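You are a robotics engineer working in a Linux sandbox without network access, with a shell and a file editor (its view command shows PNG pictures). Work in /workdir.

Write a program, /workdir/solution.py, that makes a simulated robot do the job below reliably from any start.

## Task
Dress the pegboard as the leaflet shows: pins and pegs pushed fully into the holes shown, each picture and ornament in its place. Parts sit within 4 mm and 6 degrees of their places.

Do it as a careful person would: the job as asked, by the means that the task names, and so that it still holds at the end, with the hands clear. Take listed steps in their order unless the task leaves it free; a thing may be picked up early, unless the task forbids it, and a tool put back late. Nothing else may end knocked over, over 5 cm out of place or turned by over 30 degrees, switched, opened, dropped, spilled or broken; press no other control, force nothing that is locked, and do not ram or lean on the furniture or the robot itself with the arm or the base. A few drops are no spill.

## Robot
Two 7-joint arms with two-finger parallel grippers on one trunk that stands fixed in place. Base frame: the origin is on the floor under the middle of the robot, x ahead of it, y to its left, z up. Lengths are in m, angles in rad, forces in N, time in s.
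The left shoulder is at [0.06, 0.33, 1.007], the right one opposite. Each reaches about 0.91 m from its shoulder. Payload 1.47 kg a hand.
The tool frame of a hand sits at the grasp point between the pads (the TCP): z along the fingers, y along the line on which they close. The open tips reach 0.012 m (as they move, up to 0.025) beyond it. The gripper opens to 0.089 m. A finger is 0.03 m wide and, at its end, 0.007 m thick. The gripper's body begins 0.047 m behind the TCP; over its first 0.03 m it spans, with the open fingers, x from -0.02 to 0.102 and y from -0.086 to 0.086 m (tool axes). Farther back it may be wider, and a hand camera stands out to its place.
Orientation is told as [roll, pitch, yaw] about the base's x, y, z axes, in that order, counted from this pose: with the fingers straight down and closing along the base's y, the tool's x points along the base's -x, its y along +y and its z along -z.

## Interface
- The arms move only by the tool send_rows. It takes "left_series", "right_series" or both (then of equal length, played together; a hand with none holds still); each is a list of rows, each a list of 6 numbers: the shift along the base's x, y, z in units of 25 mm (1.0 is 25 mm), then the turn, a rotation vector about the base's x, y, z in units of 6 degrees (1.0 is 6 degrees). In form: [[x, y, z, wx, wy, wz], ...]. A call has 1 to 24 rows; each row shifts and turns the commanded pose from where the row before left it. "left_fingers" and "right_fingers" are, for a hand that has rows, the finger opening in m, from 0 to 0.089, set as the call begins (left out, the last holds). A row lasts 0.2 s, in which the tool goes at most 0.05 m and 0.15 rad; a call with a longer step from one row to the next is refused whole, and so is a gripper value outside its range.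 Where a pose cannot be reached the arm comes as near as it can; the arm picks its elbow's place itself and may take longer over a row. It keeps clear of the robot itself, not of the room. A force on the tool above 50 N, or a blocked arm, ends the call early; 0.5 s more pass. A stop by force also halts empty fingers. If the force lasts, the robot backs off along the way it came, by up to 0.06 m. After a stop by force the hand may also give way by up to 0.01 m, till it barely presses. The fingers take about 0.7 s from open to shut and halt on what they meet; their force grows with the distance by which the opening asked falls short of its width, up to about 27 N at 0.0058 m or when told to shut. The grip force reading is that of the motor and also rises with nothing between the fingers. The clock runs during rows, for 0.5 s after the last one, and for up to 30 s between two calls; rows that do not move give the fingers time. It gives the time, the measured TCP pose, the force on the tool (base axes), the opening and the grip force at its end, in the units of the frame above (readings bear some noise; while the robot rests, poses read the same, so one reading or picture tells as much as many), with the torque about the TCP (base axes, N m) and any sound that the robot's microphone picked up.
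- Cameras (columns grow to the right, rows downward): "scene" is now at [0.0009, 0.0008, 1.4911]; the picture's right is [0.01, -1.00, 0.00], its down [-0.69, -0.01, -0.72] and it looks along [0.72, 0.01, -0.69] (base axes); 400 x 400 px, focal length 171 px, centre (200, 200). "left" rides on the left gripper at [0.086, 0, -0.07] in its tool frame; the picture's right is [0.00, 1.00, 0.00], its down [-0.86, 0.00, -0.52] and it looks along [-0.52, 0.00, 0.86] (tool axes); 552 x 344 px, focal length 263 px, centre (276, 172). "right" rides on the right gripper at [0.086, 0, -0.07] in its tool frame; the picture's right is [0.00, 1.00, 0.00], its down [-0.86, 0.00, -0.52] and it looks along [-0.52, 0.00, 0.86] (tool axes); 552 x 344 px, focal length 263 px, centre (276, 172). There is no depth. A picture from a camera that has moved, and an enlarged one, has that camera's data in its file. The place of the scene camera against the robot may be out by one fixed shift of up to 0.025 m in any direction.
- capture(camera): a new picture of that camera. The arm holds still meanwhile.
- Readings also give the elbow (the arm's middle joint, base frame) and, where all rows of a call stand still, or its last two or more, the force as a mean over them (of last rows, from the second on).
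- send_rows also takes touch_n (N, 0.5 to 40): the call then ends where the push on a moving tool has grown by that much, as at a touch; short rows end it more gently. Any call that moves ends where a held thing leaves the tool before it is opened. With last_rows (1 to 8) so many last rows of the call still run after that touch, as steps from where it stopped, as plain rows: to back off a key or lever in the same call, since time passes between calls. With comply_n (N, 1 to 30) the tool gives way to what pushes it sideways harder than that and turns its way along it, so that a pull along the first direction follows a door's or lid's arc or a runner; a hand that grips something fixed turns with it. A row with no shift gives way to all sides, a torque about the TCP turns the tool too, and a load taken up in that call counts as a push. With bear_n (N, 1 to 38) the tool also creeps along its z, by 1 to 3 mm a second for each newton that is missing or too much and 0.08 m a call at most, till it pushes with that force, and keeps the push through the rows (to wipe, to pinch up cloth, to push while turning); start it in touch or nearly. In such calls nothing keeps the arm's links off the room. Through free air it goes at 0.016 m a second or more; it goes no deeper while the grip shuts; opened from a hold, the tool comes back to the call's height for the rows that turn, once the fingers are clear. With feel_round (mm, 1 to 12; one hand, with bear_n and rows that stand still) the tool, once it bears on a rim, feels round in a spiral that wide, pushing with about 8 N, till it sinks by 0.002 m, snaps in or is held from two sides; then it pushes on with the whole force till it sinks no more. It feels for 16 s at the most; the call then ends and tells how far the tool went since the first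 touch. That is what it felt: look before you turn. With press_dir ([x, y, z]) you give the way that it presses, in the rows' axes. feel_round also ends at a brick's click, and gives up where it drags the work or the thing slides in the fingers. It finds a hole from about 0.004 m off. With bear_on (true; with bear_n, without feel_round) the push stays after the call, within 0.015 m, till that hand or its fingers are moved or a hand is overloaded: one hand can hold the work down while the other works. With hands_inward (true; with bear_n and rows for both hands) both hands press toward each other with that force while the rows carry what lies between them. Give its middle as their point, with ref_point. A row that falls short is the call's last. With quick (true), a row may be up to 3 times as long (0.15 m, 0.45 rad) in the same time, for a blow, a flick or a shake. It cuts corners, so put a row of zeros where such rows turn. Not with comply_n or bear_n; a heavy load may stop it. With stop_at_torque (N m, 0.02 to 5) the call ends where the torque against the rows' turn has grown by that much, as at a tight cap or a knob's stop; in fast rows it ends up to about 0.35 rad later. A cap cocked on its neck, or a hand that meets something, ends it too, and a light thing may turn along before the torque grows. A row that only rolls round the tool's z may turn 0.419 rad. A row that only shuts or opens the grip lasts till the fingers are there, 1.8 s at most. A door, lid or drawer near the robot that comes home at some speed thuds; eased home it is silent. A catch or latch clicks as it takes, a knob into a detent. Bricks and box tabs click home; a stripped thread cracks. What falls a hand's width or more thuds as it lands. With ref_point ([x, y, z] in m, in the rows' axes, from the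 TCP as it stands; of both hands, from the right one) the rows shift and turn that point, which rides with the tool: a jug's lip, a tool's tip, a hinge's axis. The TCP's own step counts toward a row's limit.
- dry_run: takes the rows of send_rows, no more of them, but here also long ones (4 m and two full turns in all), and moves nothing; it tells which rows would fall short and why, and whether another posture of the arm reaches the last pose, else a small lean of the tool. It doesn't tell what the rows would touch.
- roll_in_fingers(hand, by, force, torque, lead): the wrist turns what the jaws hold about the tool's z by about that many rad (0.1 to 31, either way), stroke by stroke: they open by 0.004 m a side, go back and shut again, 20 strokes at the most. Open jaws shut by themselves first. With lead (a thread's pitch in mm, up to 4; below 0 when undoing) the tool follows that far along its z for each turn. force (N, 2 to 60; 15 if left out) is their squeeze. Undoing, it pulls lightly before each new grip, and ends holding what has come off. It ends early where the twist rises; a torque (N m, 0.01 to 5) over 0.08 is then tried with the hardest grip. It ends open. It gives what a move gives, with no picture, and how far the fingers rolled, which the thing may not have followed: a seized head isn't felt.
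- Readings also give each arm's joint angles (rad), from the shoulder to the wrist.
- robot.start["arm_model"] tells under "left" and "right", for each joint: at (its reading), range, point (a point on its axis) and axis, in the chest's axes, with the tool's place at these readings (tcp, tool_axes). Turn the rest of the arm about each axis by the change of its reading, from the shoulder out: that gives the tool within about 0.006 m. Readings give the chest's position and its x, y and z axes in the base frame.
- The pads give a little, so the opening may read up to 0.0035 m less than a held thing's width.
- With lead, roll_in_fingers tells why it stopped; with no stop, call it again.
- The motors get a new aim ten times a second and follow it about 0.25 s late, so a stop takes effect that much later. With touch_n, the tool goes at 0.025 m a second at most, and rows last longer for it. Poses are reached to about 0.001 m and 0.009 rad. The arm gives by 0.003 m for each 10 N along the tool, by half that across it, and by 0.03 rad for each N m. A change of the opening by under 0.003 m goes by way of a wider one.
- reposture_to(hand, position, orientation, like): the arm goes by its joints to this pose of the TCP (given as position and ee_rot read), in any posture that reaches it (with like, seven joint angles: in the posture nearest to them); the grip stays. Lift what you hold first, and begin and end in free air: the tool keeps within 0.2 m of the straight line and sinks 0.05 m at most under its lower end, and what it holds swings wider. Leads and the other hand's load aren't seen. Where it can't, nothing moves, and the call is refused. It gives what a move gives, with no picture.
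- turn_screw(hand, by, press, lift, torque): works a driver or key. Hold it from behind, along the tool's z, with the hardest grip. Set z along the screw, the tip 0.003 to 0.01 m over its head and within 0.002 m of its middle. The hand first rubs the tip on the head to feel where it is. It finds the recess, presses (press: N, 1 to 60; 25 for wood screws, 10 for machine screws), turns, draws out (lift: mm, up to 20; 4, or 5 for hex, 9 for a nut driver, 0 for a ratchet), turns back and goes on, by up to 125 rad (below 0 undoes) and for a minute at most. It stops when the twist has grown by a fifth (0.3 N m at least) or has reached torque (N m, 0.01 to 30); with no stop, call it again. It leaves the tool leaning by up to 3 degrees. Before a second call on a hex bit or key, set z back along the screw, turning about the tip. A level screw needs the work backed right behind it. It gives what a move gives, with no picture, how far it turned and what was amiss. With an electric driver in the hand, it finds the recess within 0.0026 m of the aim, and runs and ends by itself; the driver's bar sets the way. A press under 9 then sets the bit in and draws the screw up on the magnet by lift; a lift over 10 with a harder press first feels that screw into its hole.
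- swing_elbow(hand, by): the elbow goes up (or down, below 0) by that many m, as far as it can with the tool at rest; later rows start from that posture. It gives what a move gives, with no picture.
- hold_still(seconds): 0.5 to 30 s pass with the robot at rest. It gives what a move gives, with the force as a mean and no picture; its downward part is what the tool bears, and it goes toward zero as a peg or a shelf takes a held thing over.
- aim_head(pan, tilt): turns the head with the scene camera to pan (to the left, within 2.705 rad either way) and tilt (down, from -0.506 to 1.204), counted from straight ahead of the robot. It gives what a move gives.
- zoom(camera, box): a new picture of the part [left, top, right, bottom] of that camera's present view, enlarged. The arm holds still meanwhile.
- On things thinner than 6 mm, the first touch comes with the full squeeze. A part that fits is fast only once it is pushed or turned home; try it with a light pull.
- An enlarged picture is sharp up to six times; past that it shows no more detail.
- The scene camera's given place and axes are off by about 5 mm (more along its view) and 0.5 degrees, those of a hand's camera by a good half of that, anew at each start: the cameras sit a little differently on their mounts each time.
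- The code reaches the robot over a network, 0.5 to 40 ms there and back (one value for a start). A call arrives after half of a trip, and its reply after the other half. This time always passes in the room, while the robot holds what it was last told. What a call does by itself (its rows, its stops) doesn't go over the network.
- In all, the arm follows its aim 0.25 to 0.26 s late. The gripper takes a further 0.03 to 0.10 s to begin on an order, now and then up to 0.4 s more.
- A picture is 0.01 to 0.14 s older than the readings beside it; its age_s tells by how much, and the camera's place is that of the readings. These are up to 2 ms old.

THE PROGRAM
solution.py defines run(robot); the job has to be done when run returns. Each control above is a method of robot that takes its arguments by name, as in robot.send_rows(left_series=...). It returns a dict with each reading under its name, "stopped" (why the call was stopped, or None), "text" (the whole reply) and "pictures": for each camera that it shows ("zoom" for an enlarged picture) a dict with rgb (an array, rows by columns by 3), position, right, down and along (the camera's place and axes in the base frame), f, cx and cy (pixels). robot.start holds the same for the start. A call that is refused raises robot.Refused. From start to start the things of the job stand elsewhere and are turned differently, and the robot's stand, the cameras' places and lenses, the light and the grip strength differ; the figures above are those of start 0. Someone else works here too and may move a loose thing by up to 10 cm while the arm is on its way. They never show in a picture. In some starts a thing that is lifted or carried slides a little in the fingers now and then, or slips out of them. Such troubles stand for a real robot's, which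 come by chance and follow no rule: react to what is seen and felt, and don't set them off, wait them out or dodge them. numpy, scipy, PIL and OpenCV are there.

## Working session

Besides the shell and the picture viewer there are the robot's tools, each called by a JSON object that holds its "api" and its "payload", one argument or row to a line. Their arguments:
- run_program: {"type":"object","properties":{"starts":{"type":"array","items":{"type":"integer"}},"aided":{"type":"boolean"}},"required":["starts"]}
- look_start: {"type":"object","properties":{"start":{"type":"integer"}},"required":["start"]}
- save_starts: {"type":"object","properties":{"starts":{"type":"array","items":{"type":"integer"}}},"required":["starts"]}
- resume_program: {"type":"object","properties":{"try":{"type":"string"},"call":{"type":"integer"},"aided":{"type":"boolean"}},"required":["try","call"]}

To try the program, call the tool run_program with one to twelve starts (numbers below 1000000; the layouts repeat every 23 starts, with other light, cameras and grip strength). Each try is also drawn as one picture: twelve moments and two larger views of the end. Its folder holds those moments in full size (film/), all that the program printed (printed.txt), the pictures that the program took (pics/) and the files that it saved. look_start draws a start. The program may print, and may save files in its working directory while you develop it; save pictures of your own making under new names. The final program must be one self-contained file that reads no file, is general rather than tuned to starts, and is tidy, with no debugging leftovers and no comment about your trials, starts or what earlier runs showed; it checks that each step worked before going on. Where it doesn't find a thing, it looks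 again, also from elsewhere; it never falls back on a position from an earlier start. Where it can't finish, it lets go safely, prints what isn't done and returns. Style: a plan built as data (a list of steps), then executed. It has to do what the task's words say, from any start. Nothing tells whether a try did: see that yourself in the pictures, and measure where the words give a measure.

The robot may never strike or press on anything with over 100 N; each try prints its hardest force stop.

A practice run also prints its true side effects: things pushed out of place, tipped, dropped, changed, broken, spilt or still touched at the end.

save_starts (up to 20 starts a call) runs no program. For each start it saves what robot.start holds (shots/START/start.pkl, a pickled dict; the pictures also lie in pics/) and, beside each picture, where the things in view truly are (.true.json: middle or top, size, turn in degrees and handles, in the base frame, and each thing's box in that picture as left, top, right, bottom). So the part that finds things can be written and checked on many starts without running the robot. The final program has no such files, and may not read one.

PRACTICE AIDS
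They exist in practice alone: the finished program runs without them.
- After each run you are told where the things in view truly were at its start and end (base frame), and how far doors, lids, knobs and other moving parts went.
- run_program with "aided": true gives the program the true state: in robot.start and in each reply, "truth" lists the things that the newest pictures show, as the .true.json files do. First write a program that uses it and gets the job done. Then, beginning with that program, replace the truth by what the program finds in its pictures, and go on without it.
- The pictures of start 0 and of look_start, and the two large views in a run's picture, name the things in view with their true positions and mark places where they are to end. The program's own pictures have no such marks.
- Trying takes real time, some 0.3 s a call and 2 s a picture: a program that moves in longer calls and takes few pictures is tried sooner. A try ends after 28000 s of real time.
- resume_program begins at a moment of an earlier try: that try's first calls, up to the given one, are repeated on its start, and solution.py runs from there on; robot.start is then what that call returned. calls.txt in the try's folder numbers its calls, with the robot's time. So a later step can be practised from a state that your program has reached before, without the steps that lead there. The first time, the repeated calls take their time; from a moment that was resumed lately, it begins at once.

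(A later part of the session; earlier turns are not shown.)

```bash
cd /workdir && cat v/q1.txt | tail -40; ps aux | grep t_sim | head; wc -l src/*.py; cat build.sh
```

```text
3 89s {'reposture_to': 165, 'send_rows': 248} 202 0.2 MEET:shelf SHIFT:shelf [shelf: no way to take a shelf to its place]
agent     3892  0.0  0.0   7696  3188 ?        S    20:56   0:00 timeout 400 python t_sim.py 3 2
agent     4007  0.0  0.0   4320  2644 ?        S    20:58   0:00 grep t_sim
   139 src/a_head.py
   169 src/b_kin.py
   210 src/b_shapes.py
   128 src/c_view.py
   259 src/c_zfit.py
   226 src/d_arm.py
   147 src/e_eyes.py
   341 src/e_job.py
   240 src/e_plan.py
    38 src/x_base.py
    59 src/x_collect.py
    43 src/x_kin.py
    67 src/z_dev.py
  2066 total
#!/bin/sh
cd /workdir
cat src/a_head.py src/b_kin.py src/b_shapes.py src/c_view.py src/c_zfit.py src/d_arm.py src/e_eyes.py src/e_plan.py src/e_job.py > lib0.py; cat lib0.py src/z_dev.py > solution.py
```

```bash
cd /workdir && cat src/a_head.py src/b_kin.py src/b_shapes.py
```

```text
"""Dress the pegboard as the leaflet shows.

The hands calibrate their cameras on the board's holes and survey the table. Then the steps of PLAN are
done in the leaflet's order: each part is measured from close by, picked up, measured again in the fingers,
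fitted by feel and checked by sight.
"""
import functools
import itertools
from collections import Counter, namedtuple
from dataclasses import dataclass, field

import cv2
import numpy as np
from scipy.optimize import least_squares
from scipy.sparse.csgraph import dijkstra
from scipy.spatial.distance import cdist
from scipy.spatial.transform import Rotation

# ---------------------------------------------------------------------------------------------- the plan
# Board frame: the origin is the middle hole of the top row; x goes into the board, y to the left, z up.
# A step's y and z are those of its hole, or its middle and its row of pegs. The order within a stage is free.

Step = namedtuple("Step", "stage action kind y z")
COLUMN, ROW, SHELF_THICKNESS = 0.065, 0.070, 0.018


def hole(column, row):
    return (3 - column) * COLUMN, -row * ROW


PLAN = [
    Step(1, "push in", "pin", *hole(6, 2)),
    Step(1, "push in", "pin", *hole(4, 2)),
    Step(1, "push in", "pin", *hole(3, 1)),
    Step(1, "push in", "pin", *hole(2, 0)),
    Step(1, "push in", "pin", *hole(0, 0)),
    Step(2, "hang", "pear", *hole(3, 1)),
    Step(2, "hang", "house", *hole(2, 0)),
    Step(2, "hang", "fern", *hole(0, 0)),
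    Step(2, "hang", "boat", *hole(4, 2)),
    Step(2, "hang", "poppy", *hole(6, 2)),
    Step(3, "push in", "peg", *hole(6, 1)),
    Step(3, "push in", "peg", *hole(4, 1)),
    Step(3, "push in", "peg", *hole(2, 3)),
    Step(3, "push in", "peg", *hole(0, 3)),
    Step(4, "lay on", "shelf", *hole(1, 3)),
    Step(4, "lay on", "shelf", *hole(5, 1)),
    Step(5, "stand", "vase", 0.175, -3 * ROW),
    Step(5, "stand", "candle", 0.085, -3 * ROW),
    Step(5, "stand", "cactus", -0.085, -ROW),
    Step(5, "stand", "jar", -0.175, -ROW),
]

HOLES = np.array([(0.0, *hole(column, row)) for row in range(4) for column in range(7)])
HOLE_RADIUS, HOLE_DEPTH = 0.0062, 0.022
TABLE_BELOW_TOP_ROW, TABLE_FRONT, TABLE_SIDE, FOOT_HEIGHT = 0.305, -0.3, 0.7, 0.006
HANDS = ("left", "right")
X, Y, Z = np.eye(3)


class Setback(Exception):
    """A step did not go as planned and has to be begun again."""


# ---------------------------------------------------------------------------------------------- geometry

def unit(v):
    return v / np.linalg.norm(v, axis=-1, keepdims=True)


def wrap(angle):
    return (angle + np.pi) % (2 * np.pi) - np.pi


def turn(vector):
    return Rotation.from_rotvec(vector).as_matrix()


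def turn_of(matrix):
    return Rotation.from_matrix(matrix).as_rotvec()


def about(axis, angle):
    """Rotation matrices about the axis 0, 1 or 2, for one angle or an array of them."""
    angle = np.asarray(angle, float)
    i, j = (axis + 1) % 3, (axis + 2) % 3
    m = np.zeros(angle.shape + (3, 3))
    m[..., axis, axis] = 1
    m[..., i, i] = m[..., j, j] = np.cos(angle)
    m[..., j, i] = np.sin(angle)
    m[..., i, j] = -m[..., j, i]
    return m


class Pose:
    """A rigid transform; `a @ b` chains two and `a(points)` maps points."""

    def __init__(self, p=(0, 0, 0), R=np.eye(3)):
        self.p, self.R = np.array(p, float), np.array(R, float)

    def __matmul__(self, other):
        return Pose(self(other.p), self.R @ other.R)

    def __call__(self, points):
        return np.asarray(points, float) @ self.R.T + self.p

    @property
    def inv(self):
        return Pose(-self.p @ self.R, self.R.T)

    def shifted(self, by):
        return Pose(self.p + by, self.R)

    def towards(self, other, share):
        return Pose(self.p + share * (other.p - self.p), turn(share * turn_of(other.R @ self.R.T)) @ self.R)

    def gap(self, other):
        """Distance and angle to another pose."""
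        return np.linalg.norm(other.p - self.p), np.linalg.norm(turn_of(other.R @ self.R.T))


def small_pose(six):
    return Pose(six[:3], turn(six[3:6]))


FINGERS_DOWN = np.diag([-1.0, 1.0, -1.0])


def from_angles(angles):
    return Rotation.from_euler("xyz", angles).as_matrix() @ FINGERS_DOWN


def to_angles(R):
    m = R @ FINGERS_DOWN
    yaw = np.arctan2(m[1, 0], m[0, 0])
    m = about(2, -yaw) @ m
    return [float(np.arctan2(-m[1, 2], m[1, 1])), float(np.arctan2(-m[2, 0], m[0, 0])), float(yaw)]


# ---------------------------------------------------------------------------------------------- the arms' shape

CAMERA_MOUNT = Pose((0.086, 0, -0.07), np.array([[0, 1, 0], [-0.8566, 0, -0.516], [-0.516, 0, 0.8566]]).T)
WIDE_OPEN = 0.089


def tip_depth(opening):
    """How far the fingertips reach beyond the TCP; they move on an arc."""
    return np.sqrt(0.055 ** 2 - (opening / 2 - 0.009) ** 2) - 0.0299


def hand_balls(opening):
    """Balls (x, y, z, radius) that cover a hand in its tool frame; the first PAD_BALLS are the pads."""
    tip, half = tip_depth(opening), opening / 2
    knuckle = np.arcsin((half - 0.009) / 0.055) + 0.4
    pads = [(x, half + y, tip - z, 0.0037) for x in (-0.0115, 0, 0.0115) for y, z in ((0.0045, 0.0035), (0.009, 0.011))]
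    pads += [(x, half + y, tip - 0.021, 0.0065) for x in (-0.009, 0.009) for y in (0.006, 0.011)]
    pads += [(x, half + y, tip - 0.032, 0.008) for x in (-0.008, 0.008) for y in (0.008, 0.0155)]
    links = [(0.006, half + 0.012, tip - 0.046, 0.011), (-0.006, half + 0.012, tip - 0.046, 0.011),
             (0, half + 0.02, tip - 0.046, 0.011),
             (0, half + 0.027, tip - 0.061, 0.013),
             (0, 0.035 + 0.044 * np.sin(knuckle), 0.044 * np.cos(knuckle) - 0.091, 0.012),
             (0, 0.034, -0.068, 0.025), (0, 0.024, -0.094, 0.034), (0, 0.045, -0.137, 0.013)]
    body = [(0, 0, -0.068, 0.025), (0, 0, -0.125, 0.044), (0, 0, -0.16, 0.043), (0, 0, -0.195, 0.043),
            (0, 0, -0.232, 0.048), (0.088, 0, -0.072, 0.022), (0.066, 0, -0.088, 0.009), (0.05, 0, -0.1, 0.009)]
    mirrored = [(x, side * y, z, r) for x, y, z, r in pads + links for side in (1, -1)]
    return np.array(mirrored + body)


PAD_BALLS = 28


def finger_corners(opening):
    """Corners of the finger on the tool's +y side."""
    sections = [(0, 0, 0.007), (0.04, 0, 0.02), (0.065, 0.012, 0.045)]
    return np.array([(x, opening / 2 + y, tip_depth(opening) - back) for back, *ys in sections for y in ys
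                     for x in (-0.015, 0.015)])


def finger_solids(tool, opening):
    """Boxes for the fingers of a hand, as they hide things from the other one."""
    return [(tool @ Pose((0, side * (opening / 2 + thick), tip_depth(opening) - back)), np.array([0.015, thick, long]), False)
            for side in (1, -1) for back, long, thick in ((0.01, 0.01, 0.004), (0.035, 0.015, 0.009), (0.09, 0.04, 0.022))]


class Chain:
    """Forward and closed-form inverse kinematics of one arm."""

    def __init__(self, model, chest):
        points, axes = np.vstack([model["point"], model["tcp"]]), unit(np.array(model["axis"]))
        for j, reading in enumerate(model["at"]):
            back = turn(-reading * axes[j])
            points[j + 1:] = (points[j + 1:] - points[j]) @ back.T + points[j]
            axes[j:] = axes[j:] @ back.T
        self.sign, self.shoulder = np.sign(axes[0, 2]), points[0] + chest
        self.upper, self.fore, self.hand = [(points[b] - points[a]) * (1, 0, 1) for a, b in ((0, 3), (3, 5), (5, 7))]
        self.low, self.high = np.array(model["range"]).T

    def frames(self, q):
        """Elbow, wrist, TCP, forearm axes and tool axes for an array of postures."""
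        s = self.sign
        upper = about(2, s * q[:, 0]) @ about(1, q[:, 1]) @ about(2, s * q[:, 2])
        fore = upper @ about(1, q[:, 3])
        cuff = fore @ about(2, s * q[:, 4])
        hand = cuff @ about(1, q[:, 5])
        elbow = self.shoulder + upper @ self.upper
        wrist = elbow + fore @ self.fore
        return elbow, wrist, wrist + hand @ self.hand, cuff, hand @ about(2, s * q[:, 6] + np.pi)

    def pose(self, q):
        _, _, tcp, _, axes = self.frames(q[None])
        return Pose(tcp[0], axes[0])

    def link_balls(self, q):
        """Centres (postures x balls x 3) and radii of balls that cover the arm's links."""
        elbow, wrist, tcp, cuff, axes = self.frames(q)
        side, along = cuff[:, :, 1], cuff[:, :, 2]
        centres = [wrist + 0.025 * side, wrist - 0.025 * side, (wrist + tcp - 0.22 * axes[:, :, 2]) / 2]
        centres += [wrist - d * along for d in (0.07, 0.14, 0.21, 0.28)]
        centres += [self.shoulder + share * (elbow - self.shoulder) for share in (1, 0.6)]
        return np.stack(centres, 1), np.array([0.052, 0.052, 0.05, 0.075, 0.075, 0.065, 0.065, 0.08, 0.075])

    def postures(self, pose, count=72, margin=0.2):
        """Joint angles that reach a pose, sampled along the last joint."""
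        s, q7 = self.sign, np.linspace(self.low[6] + margin, self.high[6] - margin, count)
        hand = pose.R @ about(2, -s * q7 - np.pi)
        reach = pose.p - hand @ self.hand - self.shoulder
        a, b = np.linalg.norm(self.upper), np.linalg.norm(self.fore)
        bend = ((reach ** 2).sum(1) - a * a - b * b) / (2 * a * b)
        q4 = np.arccos(bend.clip(-1, 1)) + np.arcsin(self.upper[0] / a) - np.arcsin(self.fore[0] / b)
        in_fore, in_hand = about(1, -q4) @ self.upper + self.fore, np.einsum("nij,ni->nj", hand, reach)
        lean = in_fore[:, 2] / np.hypot(in_hand[:, 0], in_hand[:, 2])
        valid, found = (bend < 0.96) & (abs(lean) < 1), []
        for side in (1, -1):
            q6 = np.arctan2(-in_hand[:, 0], in_hand[:, 2]) + side * np.arccos(lean.clip(-1, 1))
            cuff = hand @ about(1, -q6)
            in_cuff = np.einsum("nij,ni->nj", cuff, reach)
            q5 = np.arctan2(in_fore[:, 1], in_fore[:, 0]) - np.arctan2(in_cuff[:, 1], in_cuff[:, 0])
            m = cuff @ about(2, -q5) @ about(1, -q4)
            q1, q3 = np.arctan2(m[:, 1, 2], m[:, 0, 2]), np.arctan2(m[:, 2, 1], -m[:, 2, 0])
            for flip in (0, np.pi):
                q2 = np.arccos(m[:, 2, 2].clip(-1, 1)) * np.cos(flip)
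                angles = [wrap(s * q1 + flip), q2, wrap(s * q3 + flip), q4, wrap(s * q5), wrap(q6 - 0.7) + 0.7, q7]
                found.append(np.stack(angles, 1)[valid])
        q = np.concatenate(found)
        return q[self.slack(q) >= margin - 1e-6]

    def slack(self, q):
        return np.minimum(q - self.low, self.high - q).min(-1)

    def drawn_to(self, q, places):
        """Postures near an array of postures that have the TCP near given places."""
        for _ in range(5):
            tcp = self.frames((q[:, None] + 1e-5 * np.eye(8, 7, -1)).reshape(-1, 7))[2].reshape(-1, 8, 3)
            steps = np.linalg.pinv((tcp[:, 1:] - tcp[:, :1]) / 1e-5, rcond=0.05)
            q = np.clip(q + np.einsum("ni,nij->nj", places - tcp[:, 0], steps), self.low + 0.2, self.high - 0.2)
        return q

    def follow(self, q, poses):
        """The postures that least joint motion gives along a list of poses, or None if it fails."""
        trail = []
        for pose in poses:
            for _ in range(12):
                _, _, tcp, _, axes = self.frames(np.vstack([q, q + 1e-5 * np.eye(7)]))
                error = np.r_[pose.p - tcp[0], 0.3 * turn_of(pose.R @ axes[0].T)]
                if np.linalg.norm(error) < 5e-4:
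                    break
                spin = axes[1:] @ axes[0].T
                jacobian = np.c_[tcp[1:] - tcp[0], 0.3 * spin[:, (2, 0, 1), (1, 2, 0)]].T / 1e-5
                q = q + jacobian.T @ np.linalg.solve(jacobian @ jacobian.T + 1e-4 * np.eye(6), error)
            else:
                return None
            if self.slack(q) < 0.08:
                return None
            trail.append(q)
        return np.array(trail)


class Room:
    """Boxes and cylinders to keep clear of: (pose, half sizes, whether round about its z)."""

    def __init__(self, solids):
        self.centres = np.array([pose.p for pose, _, _ in solids])
        self.axes = np.array([pose.R for pose, _, _ in solids])
        self.halves = np.array([half for _, half, _ in solids])
        self.round = np.array([is_round for _, _, is_round in solids])

    def distance(self, points):
        """Signed distance from each point to the nearest solid."""
        flat = points.reshape(-1, 3)
        low, high = flat.min(0) - 0.13, flat.max(0) + 0.13
        nearest = np.full(len(flat), 0.13)
        for centre, axes, half, is_round in zip(self.centres, self.axes, self.halves, self.round):
            extent = abs(axes) @ half
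            if (centre + extent < low).any() or (centre - extent > high).any():
                continue
            x, y, z = abs((flat - centre) @ axes).T
            x, y = (np.hypot(x, y) - half[0], -1.0) if is_round else (x - half[0], y - half[1])
            z = z - half[2]
            outside = np.sqrt(np.maximum(x, 0) ** 2 + np.maximum(y, 0) ** 2 + np.maximum(z, 0) ** 2)
            nearest = np.minimum(nearest, outside + np.minimum(np.maximum(np.maximum(x, y), z), 0))
        return nearest.reshape(points.shape[:-1])

    def clearance(self, poses, balls):
        """Clearance of each ball at each of the poses that carry them."""
        axes, places = np.array([pose.R for pose in poses]), np.array([pose.p for pose in poses])
        return self.distance(np.einsum("nij,bj->nbi", axes, balls[:, :3]) + places[:, None]) - balls[:, 3]


# ---------------------------------------------------------------------------------------------- the parts
# Round parts have their axis along z and their foot at the origin. Pictures and shelves have the board's
# axes when they are in place. Measures in this section are in millimetres.

MM = 0.001
Grasp = namedtuple("Grasp", "pose width cost")  # the tool's pose in the part's frame
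Rest = namedtuple("Rest", "pose turns usual")  # a way to lie on the table, and how many yaws differ in looks
Spot = namedtuple("Spot", "point colour facing")  # facing is None inside a part of one colour


@dataclass
class Shape:
    bodies: list  # convex sets of vertices; their union has the part's silhouette
    faces: list  # flat outlines that show as edges, counter-clockwise from outside
    solids: list
    spots: list
    rests: list
    twins: list = field(default_factory=lambda: [Pose()])  # moves that leave the part as it was
    grasps: list = field(default_factory=list)
    is_round: bool = False

    def __post_init__(self):
        self.vertices = np.vstack(self.bodies)
        self.middle = (self.vertices.min(0) + self.vertices.max(0)) / 2
        balls = []
        for pose, half, _ in self.solids:
            counts = np.ceil(half / max(half.min(), 0.008) - 0.01).astype(int)
            axes = [(2 * np.arange(n) + 1 - n) * h / n for n, h in zip(counts, half)]
            centres = pose(np.stack(np.meshgrid(*axes), -1).reshape(-1, 3))
            balls += [(*centre, 1.2 * (half / counts).max()) for centre in centres]
        self.balls = np.array(balls)


def circle(z, radius, count=24):
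    angles = np.arange(count) * 2 * np.pi / count
    return np.c_[radius * np.cos(angles), radius * np.sin(angles), np.full(count, z)] * MM


def rectangle(half_x, half_y, z):
    return np.array([(half_x, half_y, z), (-half_x, half_y, z), (-half_x, -half_y, z), (half_x, -half_y, z)]) * MM


def box_faces(half_x, half_y, half_z):
    return [rectangle(*halves) @ (turning @ flip).T for flip in (np.eye(3), about(0, np.pi)) for halves, turning in (
        ((half_x, half_y, half_z), np.eye(3)), ((half_z, half_y, half_x), about(1, np.pi / 2)),
        ((half_x, half_z, half_y), about(0, np.pi / 2)))]


def box(*half):
    return Pose(), np.array(half) * MM, False


def cylinder(bottom, top, radius):
    return Pose((0, 0, (bottom + top) / 2 * MM)), np.array([radius, radius, (top - bottom) / 2]) * MM, True


def spots(colour, points, facing=None):
    return [Spot(np.array(point, float) * MM, colour, facing) for point in points]


def ring_spots(colour, heights, radius):
    return spots(colour, np.vstack([circle(z, radius, 6) for z in heights]) / MM)


def rest(turning, height, turns, usual=False):
    return Rest(Pose((0, 0, height * MM), turning), turns, usual)


def grasp(point, approach, camera_side, width, depth, cost):
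    """The fingertips go `depth` beyond `point` along `approach`."""
    axes = np.c_[camera_side, np.cross(approach, camera_side), approach]
    tcp = np.array(point) * MM + (depth * MM - tip_depth(width * MM)) * approach
    return Grasp(Pose(tcp, axes), width * MM, cost)


def leaning_grasps(height, width, options):
    """Grasps of a round part at a height, for each (lean from its axis in degrees, depth, cost)."""
    return [grasp((0, 0, height), about(1, lean) @ -Z, about(1, lean) @ X, width, depth, cost)
            for degrees, depth, cost in options for lean in np.radians(sorted({degrees, -degrees}))]


def round_shape(runs, solids, spots, grasps, lying, twins=(Pose(),), usual=False):
    """A turned part from convex runs of (height, radius); `lying` is its (tilt, height) on its side."""
    return Shape([np.vstack([circle(*point) for point in run]) for run in runs],
                 [circle(*runs[0][0])[::-1], circle(*runs[-1][-1])], solids, spots,
                 [rest(np.eye(3), 0, 1, True), rest(about(1, np.radians(lying[0])), lying[1], 36, usual)],
                 [Pose(R=about(2, k * np.pi / 8)) @ twin for twin in twins for k in range(16)], grasps, True)


def pin_shape():
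    grasps = leaning_grasps(45.5, 14, [(0, 14, 0), (15, 13, 0.1), (30, 10.5, 0.3), (45, 8.3, 0.6), (60, 7, 1),
                                       (78, 3.4, 2)])
    grasps += leaning_grasps(5, 12, [(90, 4.8, 1)])
    grasps += [grasp((0, 0, 26.5), X, side * Y, 53, 2, 3) for side in (1, -1)]
    return round_shape([[(0, 5), (1.2, 6), (22, 6)], [(22, 8), (24.5, 8), (27, 4)], [(27, 4), (37, 4)],
                        [(37, 4), (40, 7), (50, 7), (53, 5)]], [cylinder(0, 22, 6), cylinder(22, 53, 7.5)],
                       spots("brass", [(0, 0, z) for z in (3, 8, 13, 18, 23, 28, 33, 38, 43, 47, 51)])
                       + ring_spots("not brass", (10, 32), 13), grasps, (88, 7), usual=True)


def peg_shape():
    grasps = leaning_grasps(62, 12, [(0, 14, 0)])
    grasps += leaning_grasps(72, 12, [(0, 14, 0.3), (15, 13, 0.4), (30, 12, 0.5), (45, 11, 0.7), (60, 10, 1)])
    grasps += leaning_grasps(66, 12, [(85, 3.3, 2), (90, 4.6, 2)])
    return round_shape([[(0, 5), (1.2, 6), (82.8, 6), (84, 5)]], [cylinder(0, 84, 6)],
                       spots("coal", [(0, 0, z) for z in range(22, 84, 6)]) + ring_spots("not coal", (50,), 13),
                       grasps, (90, 6), (Pose(), Pose((0, 0, 84 * MM), about(0, np.pi))))


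def ornament_shape(runs, solids, spots, height, width, lying):
    options = [(55, 11, 0), (40, 11, 0.2), (70, 11, 0.3), (25, 11, 0.6), (60, 6, 0.8), (90, 8, 1), (0, 12, 1)]
    return round_shape(runs, solids, spots, leaning_grasps(height, width, options), lying)


def picture_shape(width, height, frame, *painting):
    y, z = width / 2, height / 2
    ring = Pose((0, 0, (z + 13.3) * MM), about(1, np.pi / 2))
    wire = circle(0, 13.3, 20)
    section = np.vstack([np.eye(3), -np.eye(3), unit(np.array(list(itertools.product((1, -1), repeat=3))))]) * 1.4 * MM
    faces = box_faces(8, y, z)
    bars = [(-8, side * (y - 3.5), share * z) for side in (1, -1) for share in (-0.85, -0.3, 0.3, 0.85)]
    bars += [(-8, share * y, side * (z - 3.5)) for side in (1, -1) for share in (-0.35, 0.35)]
    marks = spots(frame, bars) + spots("brass", ring(wire[2::4]) / MM)
    for colour, points in painting:
        marks += spots(colour, [(-6, side * across, up) for across, up in points for side in (1, -1)], -X)
    grasps = [grasp((0, 0, up), about(1, lean) @ X, about(1, lean) @ Z * side, width,
                    (5.5 - 15 * abs(np.sin(lean))) / np.cos(lean), cost + 3 * abs(lean) + (side < 0))
              for up, cost in ((z - 20, 0), (z - 12, 0.2), (0, 0.3)) for lean in (0, 0.15, -0.15, 0.3, 0.45)
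              for side in (1, -1)]
    grasps += [grasp((0, 0, up), X, side * Z, width, 1, 1.5 + (side < 0)) for up in (z - 20, 0) for side in (1, -1)]
    grasps += [grasp((0, 0, 12 - z), -X, side * Z, width, 5.5, 2) for side in (1, -1)]
    shape = Shape([np.vstack(faces)] + [ring(np.vstack([a + section, b + section]))
                                        for a, b in zip(wire, np.roll(wire, 1, 0))],
                  faces + [rectangle(z - 7, y - 7, 8) @ about(1, -np.pi / 2).T],
                  [box(8, y, z), (ring, np.array([14.7, 14.7, 1.5]) * MM, True)], marks,
                  [rest(about(1, np.pi / 2), 8, 72, True), rest(about(1, -np.pi / 2), 8, 72)], grasps=grasps)
    shape.ring = ring.p
    return shape


def shelf_shape():
    grasps = [grasp((0, along, 0), side * Z, camera * Y, 56, 6, 0.1) for along in (52, -52) for side in (1, -1)
              for camera in (1, -1)]
    grasps += [grasp((-28, along, 0), X, camera * Y, 18, 24, abs(along) / 50) for along in (0, 20, -20, 38, -38)
               for camera in (1, -1)]
    faces = box_faces(28, 90, 9)
    inside = [(x, y, 5) for x in (-22, 0, 22) for y in (-84, -50, -17, 17, 50, 84)]
    around = [(x, y, 5) for x in (-36, 36) for y in (-70, 0, 70)] + [(0, 98, 5), (0, -98, 5)]
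    return Shape([np.vstack(faces)], faces, [box(28, 90, 9)], spots("oak", inside) + spots("not oak", around),
                 [rest(np.eye(3), 9, 72, True)], [Pose(), Pose(R=about(2, np.pi))], grasps)


def block_shape():
    faces = box_faces(40, 115, 14)
    inside = [(x, y, 12) for x in (-35, 0, 35) for y in (-109, -72, -24, 24, 72, 109)]
    around = [(x, y, 12) for x in (-50, 50) for y in (-90, 0, 90)] + [(0, 123, 12), (0, -123, 12)]
    return Shape([np.vstack(faces)], faces, [box(40, 115, 14)], spots("beech", inside) + spots("not beech", around),
                 [rest(np.eye(3), 14, 72, True)])


SHAPES = {
    "block": block_shape(),
    "shelf": shelf_shape(),
    "boat": picture_shape(58, 76, "red", ("sky", [(16, 12), (16, 3), (6, 27)]), ("blue", [(5, -26), (16, -22)])),
    "house": picture_shape(58, 76, "gold", ("pale", [(15, 25), (5, 26), (18, 15)]), ("lawn", [(6, -26), (16, -25)])),
    "poppy": picture_shape(58, 76, "green", ("cream", [(17, 26), (18, -8), (17, -26)]), ("scarlet", [(8, 5), (7, 15)])),
    "fern": picture_shape(58, 76, "black", ("cream", [(16, 26), (17, 14), (18, 2), (17, -26), (6, -27)])),
    "pear": picture_shape(50, 50, "white", ("slate", [(13, 12), (14, 3)]), ("yellow", [(3, -2), (4, -8)])),
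    "vase": ornament_shape([[(0, 12.2), (8, 17.3), (20, 18.8), (36, 14.3), (50, 8)], [(50, 8), (60, 9.3)]],
                           [cylinder(0, 38, 18.8), cylinder(38, 60, 12)],
                           ring_spots("blue", (10, 22), 13) + ring_spots("blue", (48,), 5), 22, 37, (100, 17)),
    "candle": ornament_shape([[(0, 17.8), (46, 17.8), (48.5, 16.5)]], [cylinder(0, 56, 18)],
                             ring_spots("wax", (6, 24, 43), 13) + ring_spots("not wax", (4, 24, 44), 32), 30, 35.5, (90, 17.8)),
    "cactus": ornament_shape([[(0, 14.5), (26, 18)], [(26, 19.5), (32, 19.5)],
                              [(32, 11), (39, 14), (48, 14), (55, 10), (60, 3)]],
                             [cylinder(0, 32, 19.5), cylinder(32, 60, 14)],
                             ring_spots("clay", (8, 18), 13) + ring_spots("leaf", (47,), 8), 27, 39, (80, 18.5)),
    "jar": ornament_shape([[(0, 18), (3, 20.2), (36, 20.2), (40, 17.5)], [(40, 17.5), (44.5, 17.5)],
                           [(44.5, 4.5), (52, 4.5)]], [cylinder(0, 52, 20.2)],
                          ring_spots("ochre", (6, 22, 38), 14), 26, 40.4, (90, 20.2)),
    "peg": peg_shape(),
    "pin": pin_shape(),
}
SOCKETS = {"peg": [np.array([22, y, -2]) * MM for y in (-72, -24, 24, 72)],
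           "pin": [np.array([-22, y, -2]) * MM for y in (-96, -48, 0, 48, 96)]}
STOCK = Counter(["block"] + [step.kind for step in PLAN])


@dataclass(eq=False)
class Part:
    kind: str
    pose: Pose
    step: Step = None  # set once the part is in its place

    @property
    def shape(self):
        return SHAPES[self.kind]

    @property
    def middle(self):
        return self.pose(self.shape.middle)

    def miss(self, pose):
        """The farthest that any point of the part is from where it would be at another pose."""
        return np.linalg.norm(pose(self.shape.vertices) - self.pose(self.shape.vertices), axis=1).max()

    def solids(self):
        return [(self.pose @ pose, half, is_round) for pose, half, is_round in self.shape.solids]
```

```bash
cd /workdir && cat src/c_view.py src/c_zfit.py
```

```text
# ---------------------------------------------------------------------------------------------- pictures

def stated_pose(picture):
    axes = np.array([picture["right"], picture["down"], picture["along"]], float).T
    return Pose(picture["position"], Rotation.from_matrix(axes).as_matrix())


class View:
    """A picture with its camera's place: what carries the camera, and how the camera sits on it."""

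    def __init__(self, camera, picture, carrier, mounts, opening=None):
        self.camera, self.carrier, self.mounts = camera, carrier, mounts
        self.rgb = np.ascontiguousarray(picture["rgb"])
        self.f, self.centre = picture["f"], np.array([picture["cx"], picture["cy"]]) - 0.5
        self.size = np.array(self.rgb.shape[1::-1])
        self.clear = np.ones(self.rgb.shape[:2], np.float32)
        if opening is not None:
            for side in (1, -1):
                self.blank(self.clear, [carrier(finger_corners(opening) * (1, side, 1))], 2)

    @property
    def pose(self):
        return self.carrier @ self.mounts[self.camera]

    def project(self, points, pose=None):
        local = (pose or self.pose).inv(points)
        return self.centre + self.f * local[..., :2] / np.maximum(local[..., 2:], 1e-3)

    def inside(self, pixels, border=2):
        return ((pixels >= border) & (pixels <= self.size - 1 - border)).all(-1)

    def scale(self, point):
        """Pixels per metre at a point."""
        return self.f / max(self.pose.inv(point)[2], 1e-3)

    def blank(self, image, bodies, margin):
        """Set an image to zero where convex bodies show."""
        for body in bodies:
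            hull = cv2.convexHull(np.rint(self.project(body)).clip(-9999, 9999).astype(np.int32))
            cv2.fillConvexPoly(image, hull, 0)
            cv2.polylines(image, [hull], True, 0, margin)


def sample(image, pixels):
    """Bilinear values of an image at an array of (column, row) places; 0 outside."""
    places = pixels.reshape(len(pixels), -1, 2).clip(-9999, 9999).astype(np.float32)
    return cv2.remap(image, places, None, cv2.INTER_LINEAR).reshape(pixels.shape[:-1] + image.shape[2:])


# ---------------------------------------------------------------------------------------------- the board

def board_pose(x, y, z, yaw):
    return Pose((x, y, z), about(2, yaw))


def search_board(view, spans, step):
    """The board pose, among a grid of x, y, z and yaw spans, whose holes fall on the most dark spots."""
    radius = HOLE_RADIUS * view.scale(np.mean(spans[:3], axis=1))
    light = np.log(view.rgb[..., 0].astype(np.float32) + 10)
    size = int(5 * radius) | 1
    closed = cv2.morphologyEx(cv2.GaussianBlur(light, (0, 0), 0.3 * radius), cv2.MORPH_CLOSE, np.ones((size, size)))
    spots = cv2.GaussianBlur(light, (0, 0), 2.0 * radius) - cv2.GaussianBlur(light, (0, 0), 0.7 * radius)
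    spots = np.clip(spots, -0.1, 0.1) * (closed - light > -0.1)
    xs, ys, zs = [np.arange(low, high + 1e-9, pitch) for (low, high), pitch in zip(spans, (3 * step, step, step))]
    places = np.stack(np.meshgrid(xs, ys, zs), -1).reshape(-1, 3)
    best = (-np.inf, None)
    for yaw in np.arange(spans[3][0], spans[3][1] + 1e-9, 0.04):
        total = np.zeros(len(places))
        for offset in HOLES @ about(2, yaw).T:
            column, row = np.rint(view.project(places + offset)).astype(int).T
            total += spots[row.clip(0, view.size[1] - 1), column.clip(0, view.size[0] - 1)]
        best = max(best, (total.max(), (*places[total.argmax()], yaw)), key=lambda pair: pair[0])
    return board_pose(*best[1]), best[0] / (0.1 * len(HOLES))


def measure_holes(view, board, play):
    """Indices and picture places of the holes that show a clean rim within `play` of where they should."""
    light = view.rgb[..., :2].astype(np.float32).mean(2)
    angles = np.linspace(0, 2 * np.pi, 24, endpoint=False)
    rays = np.stack([0 * angles, np.cos(angles), np.sin(angles)], 1)
    radii = np.linspace(0.4, 1.7, 40) * HOLE_RADIUS
    offsets = np.linspace(-play, play, 15)
    shifts = np.stack(np.meshgrid([0], offsets, offsets), -1).reshape(-1, 3)
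    indices, places = [], []
    for index, centre in enumerate(HOLES):
        if not view.inside(view.project(board(centre + (play + 2 * HOLE_RADIUS) * rays))).all():
            continue
        inner, outer = [sample(light, view.project(board(centre + shifts[:, None] + share * HOLE_RADIUS * rays)))
                        for share in (0.6, 1.5)]
        centre = centre + shifts[np.argmax(np.sort(outer, 1)[:, 3] - inner.mean(1))]
        for _ in range(2):
            profile = sample(light, view.project(board(centre + rays[:, None] * radii[:, None])))
            wood, dark = profile[:, -6:].mean(1), profile[:, 5:11].mean(1)
            share = ((wood[:, None] - profile) / np.maximum(wood - dark, 1)[:, None]).clip(0, 1)
            rim = radii[8] + (share[:, 8:].sum(1) - 0.5) * (radii[1] - radii[0])
            clean = (dark < 0.8 * wood) & (abs(wood / np.median(wood).clip(1) - 1) < 0.2)
            if clean.sum() < 17:
                break
            terms = np.c_[rays[clean, 1:], np.ones(clean.sum())]
            fit = np.linalg.lstsq(terms, rim[clean], rcond=None)[0]
            centre = centre + (0, *fit[:2])
        else:
            if abs(fit[2] - HOLE_RADIUS) < 0.001 and np.std(terms @ fit - rim[clean]) < 0.0005:
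                indices.append(index)
                places.append(view.project(board(centre)))
    return np.array(indices, int), np.reshape(places, (-1, 2))


def calibrate(sightings, board, mounts):
    """Board pose and camera mounts that fit all (view, hole indices, picture places) best."""
    spread = np.concatenate([[0.02] * 3 + [0.01] * 3 if camera == "scene" else [0.003] * 3 + [0.006] * 3
                             for camera in mounts])

    def unpack(x):
        return board_pose(*x[:4]), {camera: mount @ small_pose(x[4 + 6 * i:])
                                    for i, (camera, mount) in enumerate(mounts.items())}

    def misses(x):
        pose, moved = unpack(x)
        errors = [(view.project(pose(HOLES[indices]), view.carrier @ moved[view.camera]) - places).ravel()
                  / (0.6 if view.camera == "scene" else 0.25) for view, indices, places in sightings]
        return np.concatenate(errors + [x[4:] / spread])

    start = np.r_[board.p, turn_of(board.R)[2], 0 * spread]
    fit = least_squares(misses, start, loss="soft_l1", x_scale=0.001)
    return *unpack(fit.x), np.median(abs(fit.fun))


# ---------------------------------------------------------------------------------------------- measuring a part

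def along_polygon(corners, pixels, spacing):
    """Points at even steps round a polygon as it shows in a picture, and the picture's normals there."""
    sides = np.roll(pixels, -1, 0) - pixels
    lengths = np.linalg.norm(sides, axis=1) + 1e-9
    ends = np.cumsum(lengths)
    steps = np.arange(spacing / 2, ends[-1], spacing)
    side = np.searchsorted(ends, steps)
    share = 1 - (ends[side] - steps) / lengths[side]
    points = corners[side] + share[:, None] * (np.roll(corners, -1, 0) - corners)[side]
    return points, (sides[:, ::-1] * (1, -1) / lengths[:, None])[side]


def outline(shape, pose, view, room):
    """Points of a part (base frame) that should show as edges, with their normals in the picture."""
    spacing = max(0.0015 * view.scale(pose(shape.middle)), 3)
    hulls = []
    for body in shape.bodies:
        pixels = view.project(pose(body))
        order = cv2.convexHull(pixels.astype(np.float32), returnPoints=False).ravel()
        hulls.append((pose(body[order]), pixels[order]))
    points, normals = map(np.vstack, zip(*[along_polygon(*hull, spacing) for hull in hulls]))
    beside, covered = view.project(points) + normals, np.zeros(len(points), bool)
    for _, pixels in hulls:
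        outward = (np.roll(pixels, -1, 0) - pixels)[:, ::-1] * (1, -1)
        covered |= (beside @ outward.T <= (pixels * outward).sum(1)).all(1)
    found, eye = [(points[~covered], normals[~covered])], view.pose.p
    for face in map(pose, shape.faces):
        if unit(np.cross(face[1] - face[0], face[2] - face[1])) @ unit(eye - face[0]) > 0.1:
            found.append(along_polygon(face, view.project(face), 1.5 * spacing))
    points, normals = map(np.vstack, zip(*found))
    shown = sample(view.clear, view.project(points)) > 0.99 if len(points) else np.zeros(0, bool)
    points, normals = points[shown], normals[shown]
    if len(points):
        rays = points[:, None] + unit(eye - points)[:, None] * np.geomspace(0.002, 0.09, 12)[:, None]
        shown = room.distance(rays).min(1) > -0.0003
        points, normals = points[shown], normals[shown]
    return points, normals


def edges_near(view, pixels, normals, reach):
    """Offsets (pixels) and strengths (0 to 1) of the clearest edges across each outline point."""
    offsets = np.arange(-reach - 3, reach + 4)
    places = (pixels[:, None, None] + normals[:, None, None] * offsets[:, None, None]
              + (normals[:, ::-1] * (1, -1))[:, None, None] * np.array([-1.5, 0, 1.5])[:, None])
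    colours = sample(view.rgb.astype(np.float32), places.clip(0, view.size - 1)).mean(2)
    change = (2 * (colours[:, 3:-1] - colours[:, 1:-3]) + colours[:, 4:] - colours[:, :-4]) / 3
    level = colours[:, 2:-2].mean(2) + 25
    slope = np.hypot(change.mean(2), 2.5 * change.std(2))
    before, here, after = slope[:, :-2], slope[:, 1:-1], slope[:, 2:]
    contrast = here / level[:, 1:-1] * ((here > before) & (here >= after))
    exact = offsets[3:-3] + (after - before) / (2 * np.maximum(2 * here - before - after, 1e-6))
    best = np.argsort(-contrast, axis=1)[:, :5]
    contrast = np.take_along_axis(contrast, best, 1)
    return np.take_along_axis(exact, best, 1).clip(-reach, reach), contrast ** 2 / (contrast ** 2 + 0.08 ** 2)


def freedom(shifts=(), turns=()):
    """Ways in which a part may have moved: rows of (shift, turn about its middle), each at its full extent."""
    return np.array([np.r_[shift, 0, 0, 0] for shift in shifts] + [np.r_[0, 0, 0, axis] for axis in turns])


def fit_edges(shape, pose, views, ways, room):
    """The pose within `ways` whose outline lies best on edges, and the share of the outline that does."""
    middle, random = pose(shape.middle), np.random.default_rng(0)
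    radius = np.linalg.norm(shape.vertices - shape.middle, axis=1).max()
    extent = np.max(np.linalg.norm(ways[:, :3], axis=1) + radius * np.linalg.norm(ways[:, 3:], axis=1))

    def moved(amounts):
        shift = amounts @ ways
        return Pose(middle + shift[:3], turn(shift[3:])) @ pose.shifted(-middle)

    amounts, share = np.zeros(len(ways)), 0.0
    for span in (1, 0.4, 0.15, 0, 0):
        rates, offsets, strengths, widths = [], [], [], []
        for view in views:
            points, normals = outline(shape, moved(amounts), view, room)
            if len(points):
                pixels, scale = view.project(points), view.scale(middle)
                motion = ways[:, None, :3] + np.cross(ways[:, None, 3:], points - middle)
                rates.append(((view.project(points + 1e-3 * motion) - pixels) * normals).sum(2).T / 1e-3)
                offset, strength = edges_near(view, pixels, normals, int(span * extent * scale) + 6)
                offsets.append(offset)
                strengths.append(strength)
                widths.append(np.full((len(points), 1), np.hypot(0.9, max(span * extent / 10, 0.0003) * scale)))
        if sum(map(len, rates)) < 12:
            return pose, 0.0
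        rates, offsets, strengths, widths = map(np.vstack, (rates, offsets, strengths, widths))
        if span:
            trials = random.uniform(-span, span, (min(12 ** len(ways), 4000), len(ways)))
            some = random.permutation(len(rates))[:200]
            misses = (offsets[some] - (trials @ rates[some].T)[..., None]).astype(np.float32) / widths[some]
            support = (strengths[some] / (1 + misses ** 2)).max(2).mean(1)
            amounts = amounts + trials[np.argmax(support - 0.03 * ((amounts + trials) ** 2).sum(1))]
            continue
        change = np.zeros(len(ways))
        for _ in range(4):
            support = strengths * np.exp(-0.5 * ((offsets - (rates @ change)[:, None]) / widths) ** 2)
            weights = support.max(1) / widths[:, 0] ** 2 * min(1, 40 / len(rates))
            aims = offsets[np.arange(len(rates)), support.argmax(1)]
            change = np.linalg.solve(rates.T * weights @ rates + 4 * np.eye(len(ways)),
                                     rates.T * weights @ aims - 4 * amounts)
        amounts, share = amounts + change, support.max(1).mean()
    return moved(amounts), share


# ---------------------------------------------------------------------------------------------- finding the parts

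# Logarithms of red/green, blue/green and brightness, less those of the table; then the spread of brightness.
COLOURS = {
    "table": (0, 0, -0.05, 0.4), "beech": (0.36, -0.15, 0.42, 0.35), "oak": (0.44, -0.2, 0.3, 0.25),
    "brass": (0.4, -0.85, -0.3, 0.9), "gold": (0.39, -0.55, 0.25, 0.35), "ochre": (0.43, -0.8, 0.05, 0.4),
    "yellow": (0.33, -0.9, 0.45, 0.3), "black": (0.24, 0.09, -0.4, 0.3), "coal": (0.31, -0.08, -0.95, 0.35), "slate": (0.08, 0.16, -0.2, 0.35),
    "white": (0.2, 0.12, 0.92, 0.2), "cream": (0.22, 0.05, 0.82, 0.2), "pale": (0.18, 0.1, 0.8, 0.25),
    "wax": (0.24, 0.03, 0.6, 0.35), "sky": (0.1, 0.2, 0.76, 0.2), "blue": (-0.16, 0.38, -0.2, 0.4),
    "red": (0.87, 0.03, -0.05, 0.3), "scarlet": (1.3, -0.22, -0.1, 0.3), "clay": (0.77, -0.4, -0.7, 0.6),
    "green": (-0.12, -0.05, -0.03, 0.25), "lawn": (0, -0.43, 0.15, 0.25), "leaf": (-0.12, -0.42, -0.15, 0.3),
}
CELL = 0.002


def tones(view, table):
    """A picture as colour ratios and brightness relative to the table."""
    light = np.log(cv2.GaussianBlur(view.rgb, (0, 0), 0.7).astype(np.float32) + 6)
    image = np.dstack([light[..., 0] - light[..., 1], light[..., 2] - light[..., 1], light.mean(2)])
    grid = np.mgrid[TABLE_FRONT:0:0.005, -TABLE_SIDE:TABLE_SIDE:0.005, :1].reshape(3, -1).T
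    pixels = view.project(table(grid))
    shown = sample(view.clear, pixels) > 0.99
    if shown.sum() < 20:
        return image
    seen = sample(image, pixels[shown])
    return image - np.median(seen[seen[:, 0] <= np.percentile(seen[:, 0], 50)], axis=0)


def likeness(image, colour):
    """How like a colour each pixel of an image of tones is, from 0 to 1."""
    *mean, spread = COLOURS[colour]
    spreads = np.array([0.06 + 0.17 * abs(mean[0]), 0.06 + 0.27 * abs(mean[1]), spread], np.float32)
    distance = (((image - np.float32(mean)) / spreads) ** 2).sum(-1)
    return 1 / (1 + (distance / 5) ** 3)


class Survey:
    """What several views show on the table, as maps of colours at given heights."""

    MARGIN = 70

    def __init__(self, views, table):
        self.views, self.table = views, table
        self.tones = [tones(view, table) for view in views]
        self.xs = np.arange(TABLE_FRONT - self.MARGIN * CELL, self.MARGIN * CELL, CELL)
        self.ys = np.arange(-TABLE_SIDE - self.MARGIN * CELL, TABLE_SIDE + self.MARGIN * CELL, CELL)
        self.likeness, self.places, self.layers, self.known = {}, {}, {}, []

    def layer(self, colour, height):
        """The mean likeness to a colour over the views, for each cell at a height."""
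        level = round(height / 0.004)
        if level not in self.places:
            cells = self.table(np.stack(np.broadcast_arrays(self.xs[:, None], self.ys, level * 0.004), -1))
            pixels = [view.project(cells).astype(np.float32) for view in self.views]
            self.places[level] = pixels, sum(sample(view.clear, p) for view, p in zip(self.views, pixels))
        if colour not in self.likeness:
            self.likeness[colour] = [likeness(image, colour) * view.clear for image, view in zip(self.tones, self.views)]
            for part in self.known:
                self.explain(part, colour)
        if (colour, level) not in self.layers:
            pixels, count = self.places[level]
            self.layers[colour, level] = sum(map(sample, self.likeness[colour], pixels)) / np.maximum(count, 1)
        return self.layers[colour, level]

    def explain(self, part, colour):
        """Take a known part out of the maps of a colour that it might be mistaken for."""
        own = [COLOURS[spot.colour][:3] for spot in part.shape.spots if spot.colour in COLOURS]
        if likeness(np.array(own), colour).max() > 0.55:
            for view, image in zip(self.views, self.likeness[colour]):
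                view.blank(image, [part.pose(body) for body in part.shape.bodies], 3)
            self.layers = {key: layer for key, layer in self.layers.items() if key[0] != colour}

    def add(self, part):
        self.known.append(part)
        for colour in self.likeness:
            self.explain(part, colour)

    def shown_spots(self, shape, pose):
        """The spots of a part (pose in the table's frame) that show from above, as (layer, row, column, weight)."""
        shown = [spot for spot in shape.spots if spot.facing is None or (pose.R @ spot.facing)[2] > 0.5]
        count = sum(spot.colour in COLOURS for spot in shown)
        for spot in shown:
            x, y, z = pose(spot.point)
            yield (self.layer(spot.colour.removeprefix("not "), max(z, 0)), round(x / CELL), round(y / CELL),
                   (1 if spot.colour in COLOURS else -0.4) / count)

    def match(self, shape, pose):
        """How well the colours match a part at a pose."""
        local = (self.table.inv @ pose).shifted((-self.xs[0], -self.ys[0], 0))
        return sum(weight * layer[np.clip(i, 0, len(self.xs) - 1), np.clip(j, 0, len(self.ys) - 1)]
                   for layer, i, j, weight in self.shown_spots(shape, local))

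    def guesses(self, shape, way, count=3):
        """The poses at which the colours best match a part that lies in a given way."""
        rows, columns = len(self.xs) - 2 * self.MARGIN, len(self.ys) - 2 * self.MARGIN
        poses = [Pose(R=about(2, k * 2 * np.pi / way.turns)) @ way.pose @ Pose(-shape.middle * (shape.is_round and way.turns > 1))
                 for k in range(way.turns)]
        scores = np.array([sum(weight * layer[self.MARGIN + i:, self.MARGIN + j:][:rows, :columns]
                               for layer, i, j, weight in self.shown_spots(shape, pose)) for pose in poses])
        best, found = scores.max(0), []
        while len(found) < count and best.max() > max(0.3, 0.7 * scores.max()):
            i, j = np.unravel_index(best.argmax(), best.shape)
            found.append(self.table @ poses[scores[:, i, j].argmax()].shifted(
                (self.xs[self.MARGIN + i], self.ys[self.MARGIN + j], 0)))
            best[max(i - 10, 0):i + 11, max(j - 10, 0):j + 11] = 0
        return found

    def find(self, kind, fixtures, anyhow):
        """The most credible part of a kind that is not yet known, or None; `anyhow` it may have toppled."""
        shape, room = SHAPES[kind], Room(fixtures + [solid for part in self.known for solid in part.solids()])
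        poses = [part.pose @ Pose(socket * (side, 1, 1)) for part in self.known if part.kind == "block"
                 for socket in SOCKETS.get(kind, ()) for side in (1, -1)]
        for way in shape.rests:
            if way.usual or anyhow:
                for pose in self.guesses(shape, way):
                    poses.append(rested(shape, pose, Room(fixtures)))
                    if way.turns > 1 and len(shape.twins) in (1, 16):
                        middle = pose(shape.middle)
                        poses.append(Pose(middle, about(2, np.pi)) @ poses[-1].shifted(-middle))
        best = (0.25, None)
        for match, pose in sorted(((self.match(shape, pose), pose) for pose in poses), key=lambda pair: -pair[0]):
            if 0.9 * match > best[0]:
                pose, share = fit_edges(shape, pose, self.views, on_table(shape, pose, 0.005), room)
                credit = max(match, self.match(shape, pose)) * share
                if credit > best[0] and room.distance(pose(shape.middle)) > 0.002:
                    best = credit, Part(kind, pose)
        self.credit = best[0]
        return best[1]


def rested(shape, pose, room):
    """A pose raised, if need be, so that the part stands on a foot of the board instead of in it."""
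    below = pose(shape.middle) * (1, 1, 0) + Z * (pose(shape.vertices)[:, 2].min() + 0.003)
    return pose.shifted(FOOT_HEIGHT * Z) if room.distance(below) < 0 else pose


def on_table(shape, pose, play):
    """The ways in which a part can be off while it lies as it does."""
    upright = shape.is_round and abs(pose.R[2, 2]) > 0.9
    radius = np.linalg.norm(shape.vertices - shape.middle, axis=1).max()
    return freedom([play * X, play * Y], [] if upright else [play / radius * Z])


def fixtures(board):
    """The table, the board with the leaflets beside it, its rail and its feet."""
    table = -TABLE_BELOW_TOP_ROW
    boxes = [((0.1, 0, table - 0.1), (0.1 - TABLE_FRONT, 1.5, 0.1)), ((0.3, 0, -0.17), (0.3, 1.5, 0.207)),
             ((0, 0, table + 0.012), (0.004, 0.23, 0.012))]
    boxes += [((-0.066, y, table + FOOT_HEIGHT / 2), (0.067, 0.02, FOOT_HEIGHT / 2)) for y in (-0.19, 0.19)]
    return [(board @ Pose(centre), np.array(half), False) for centre, half in boxes]
```

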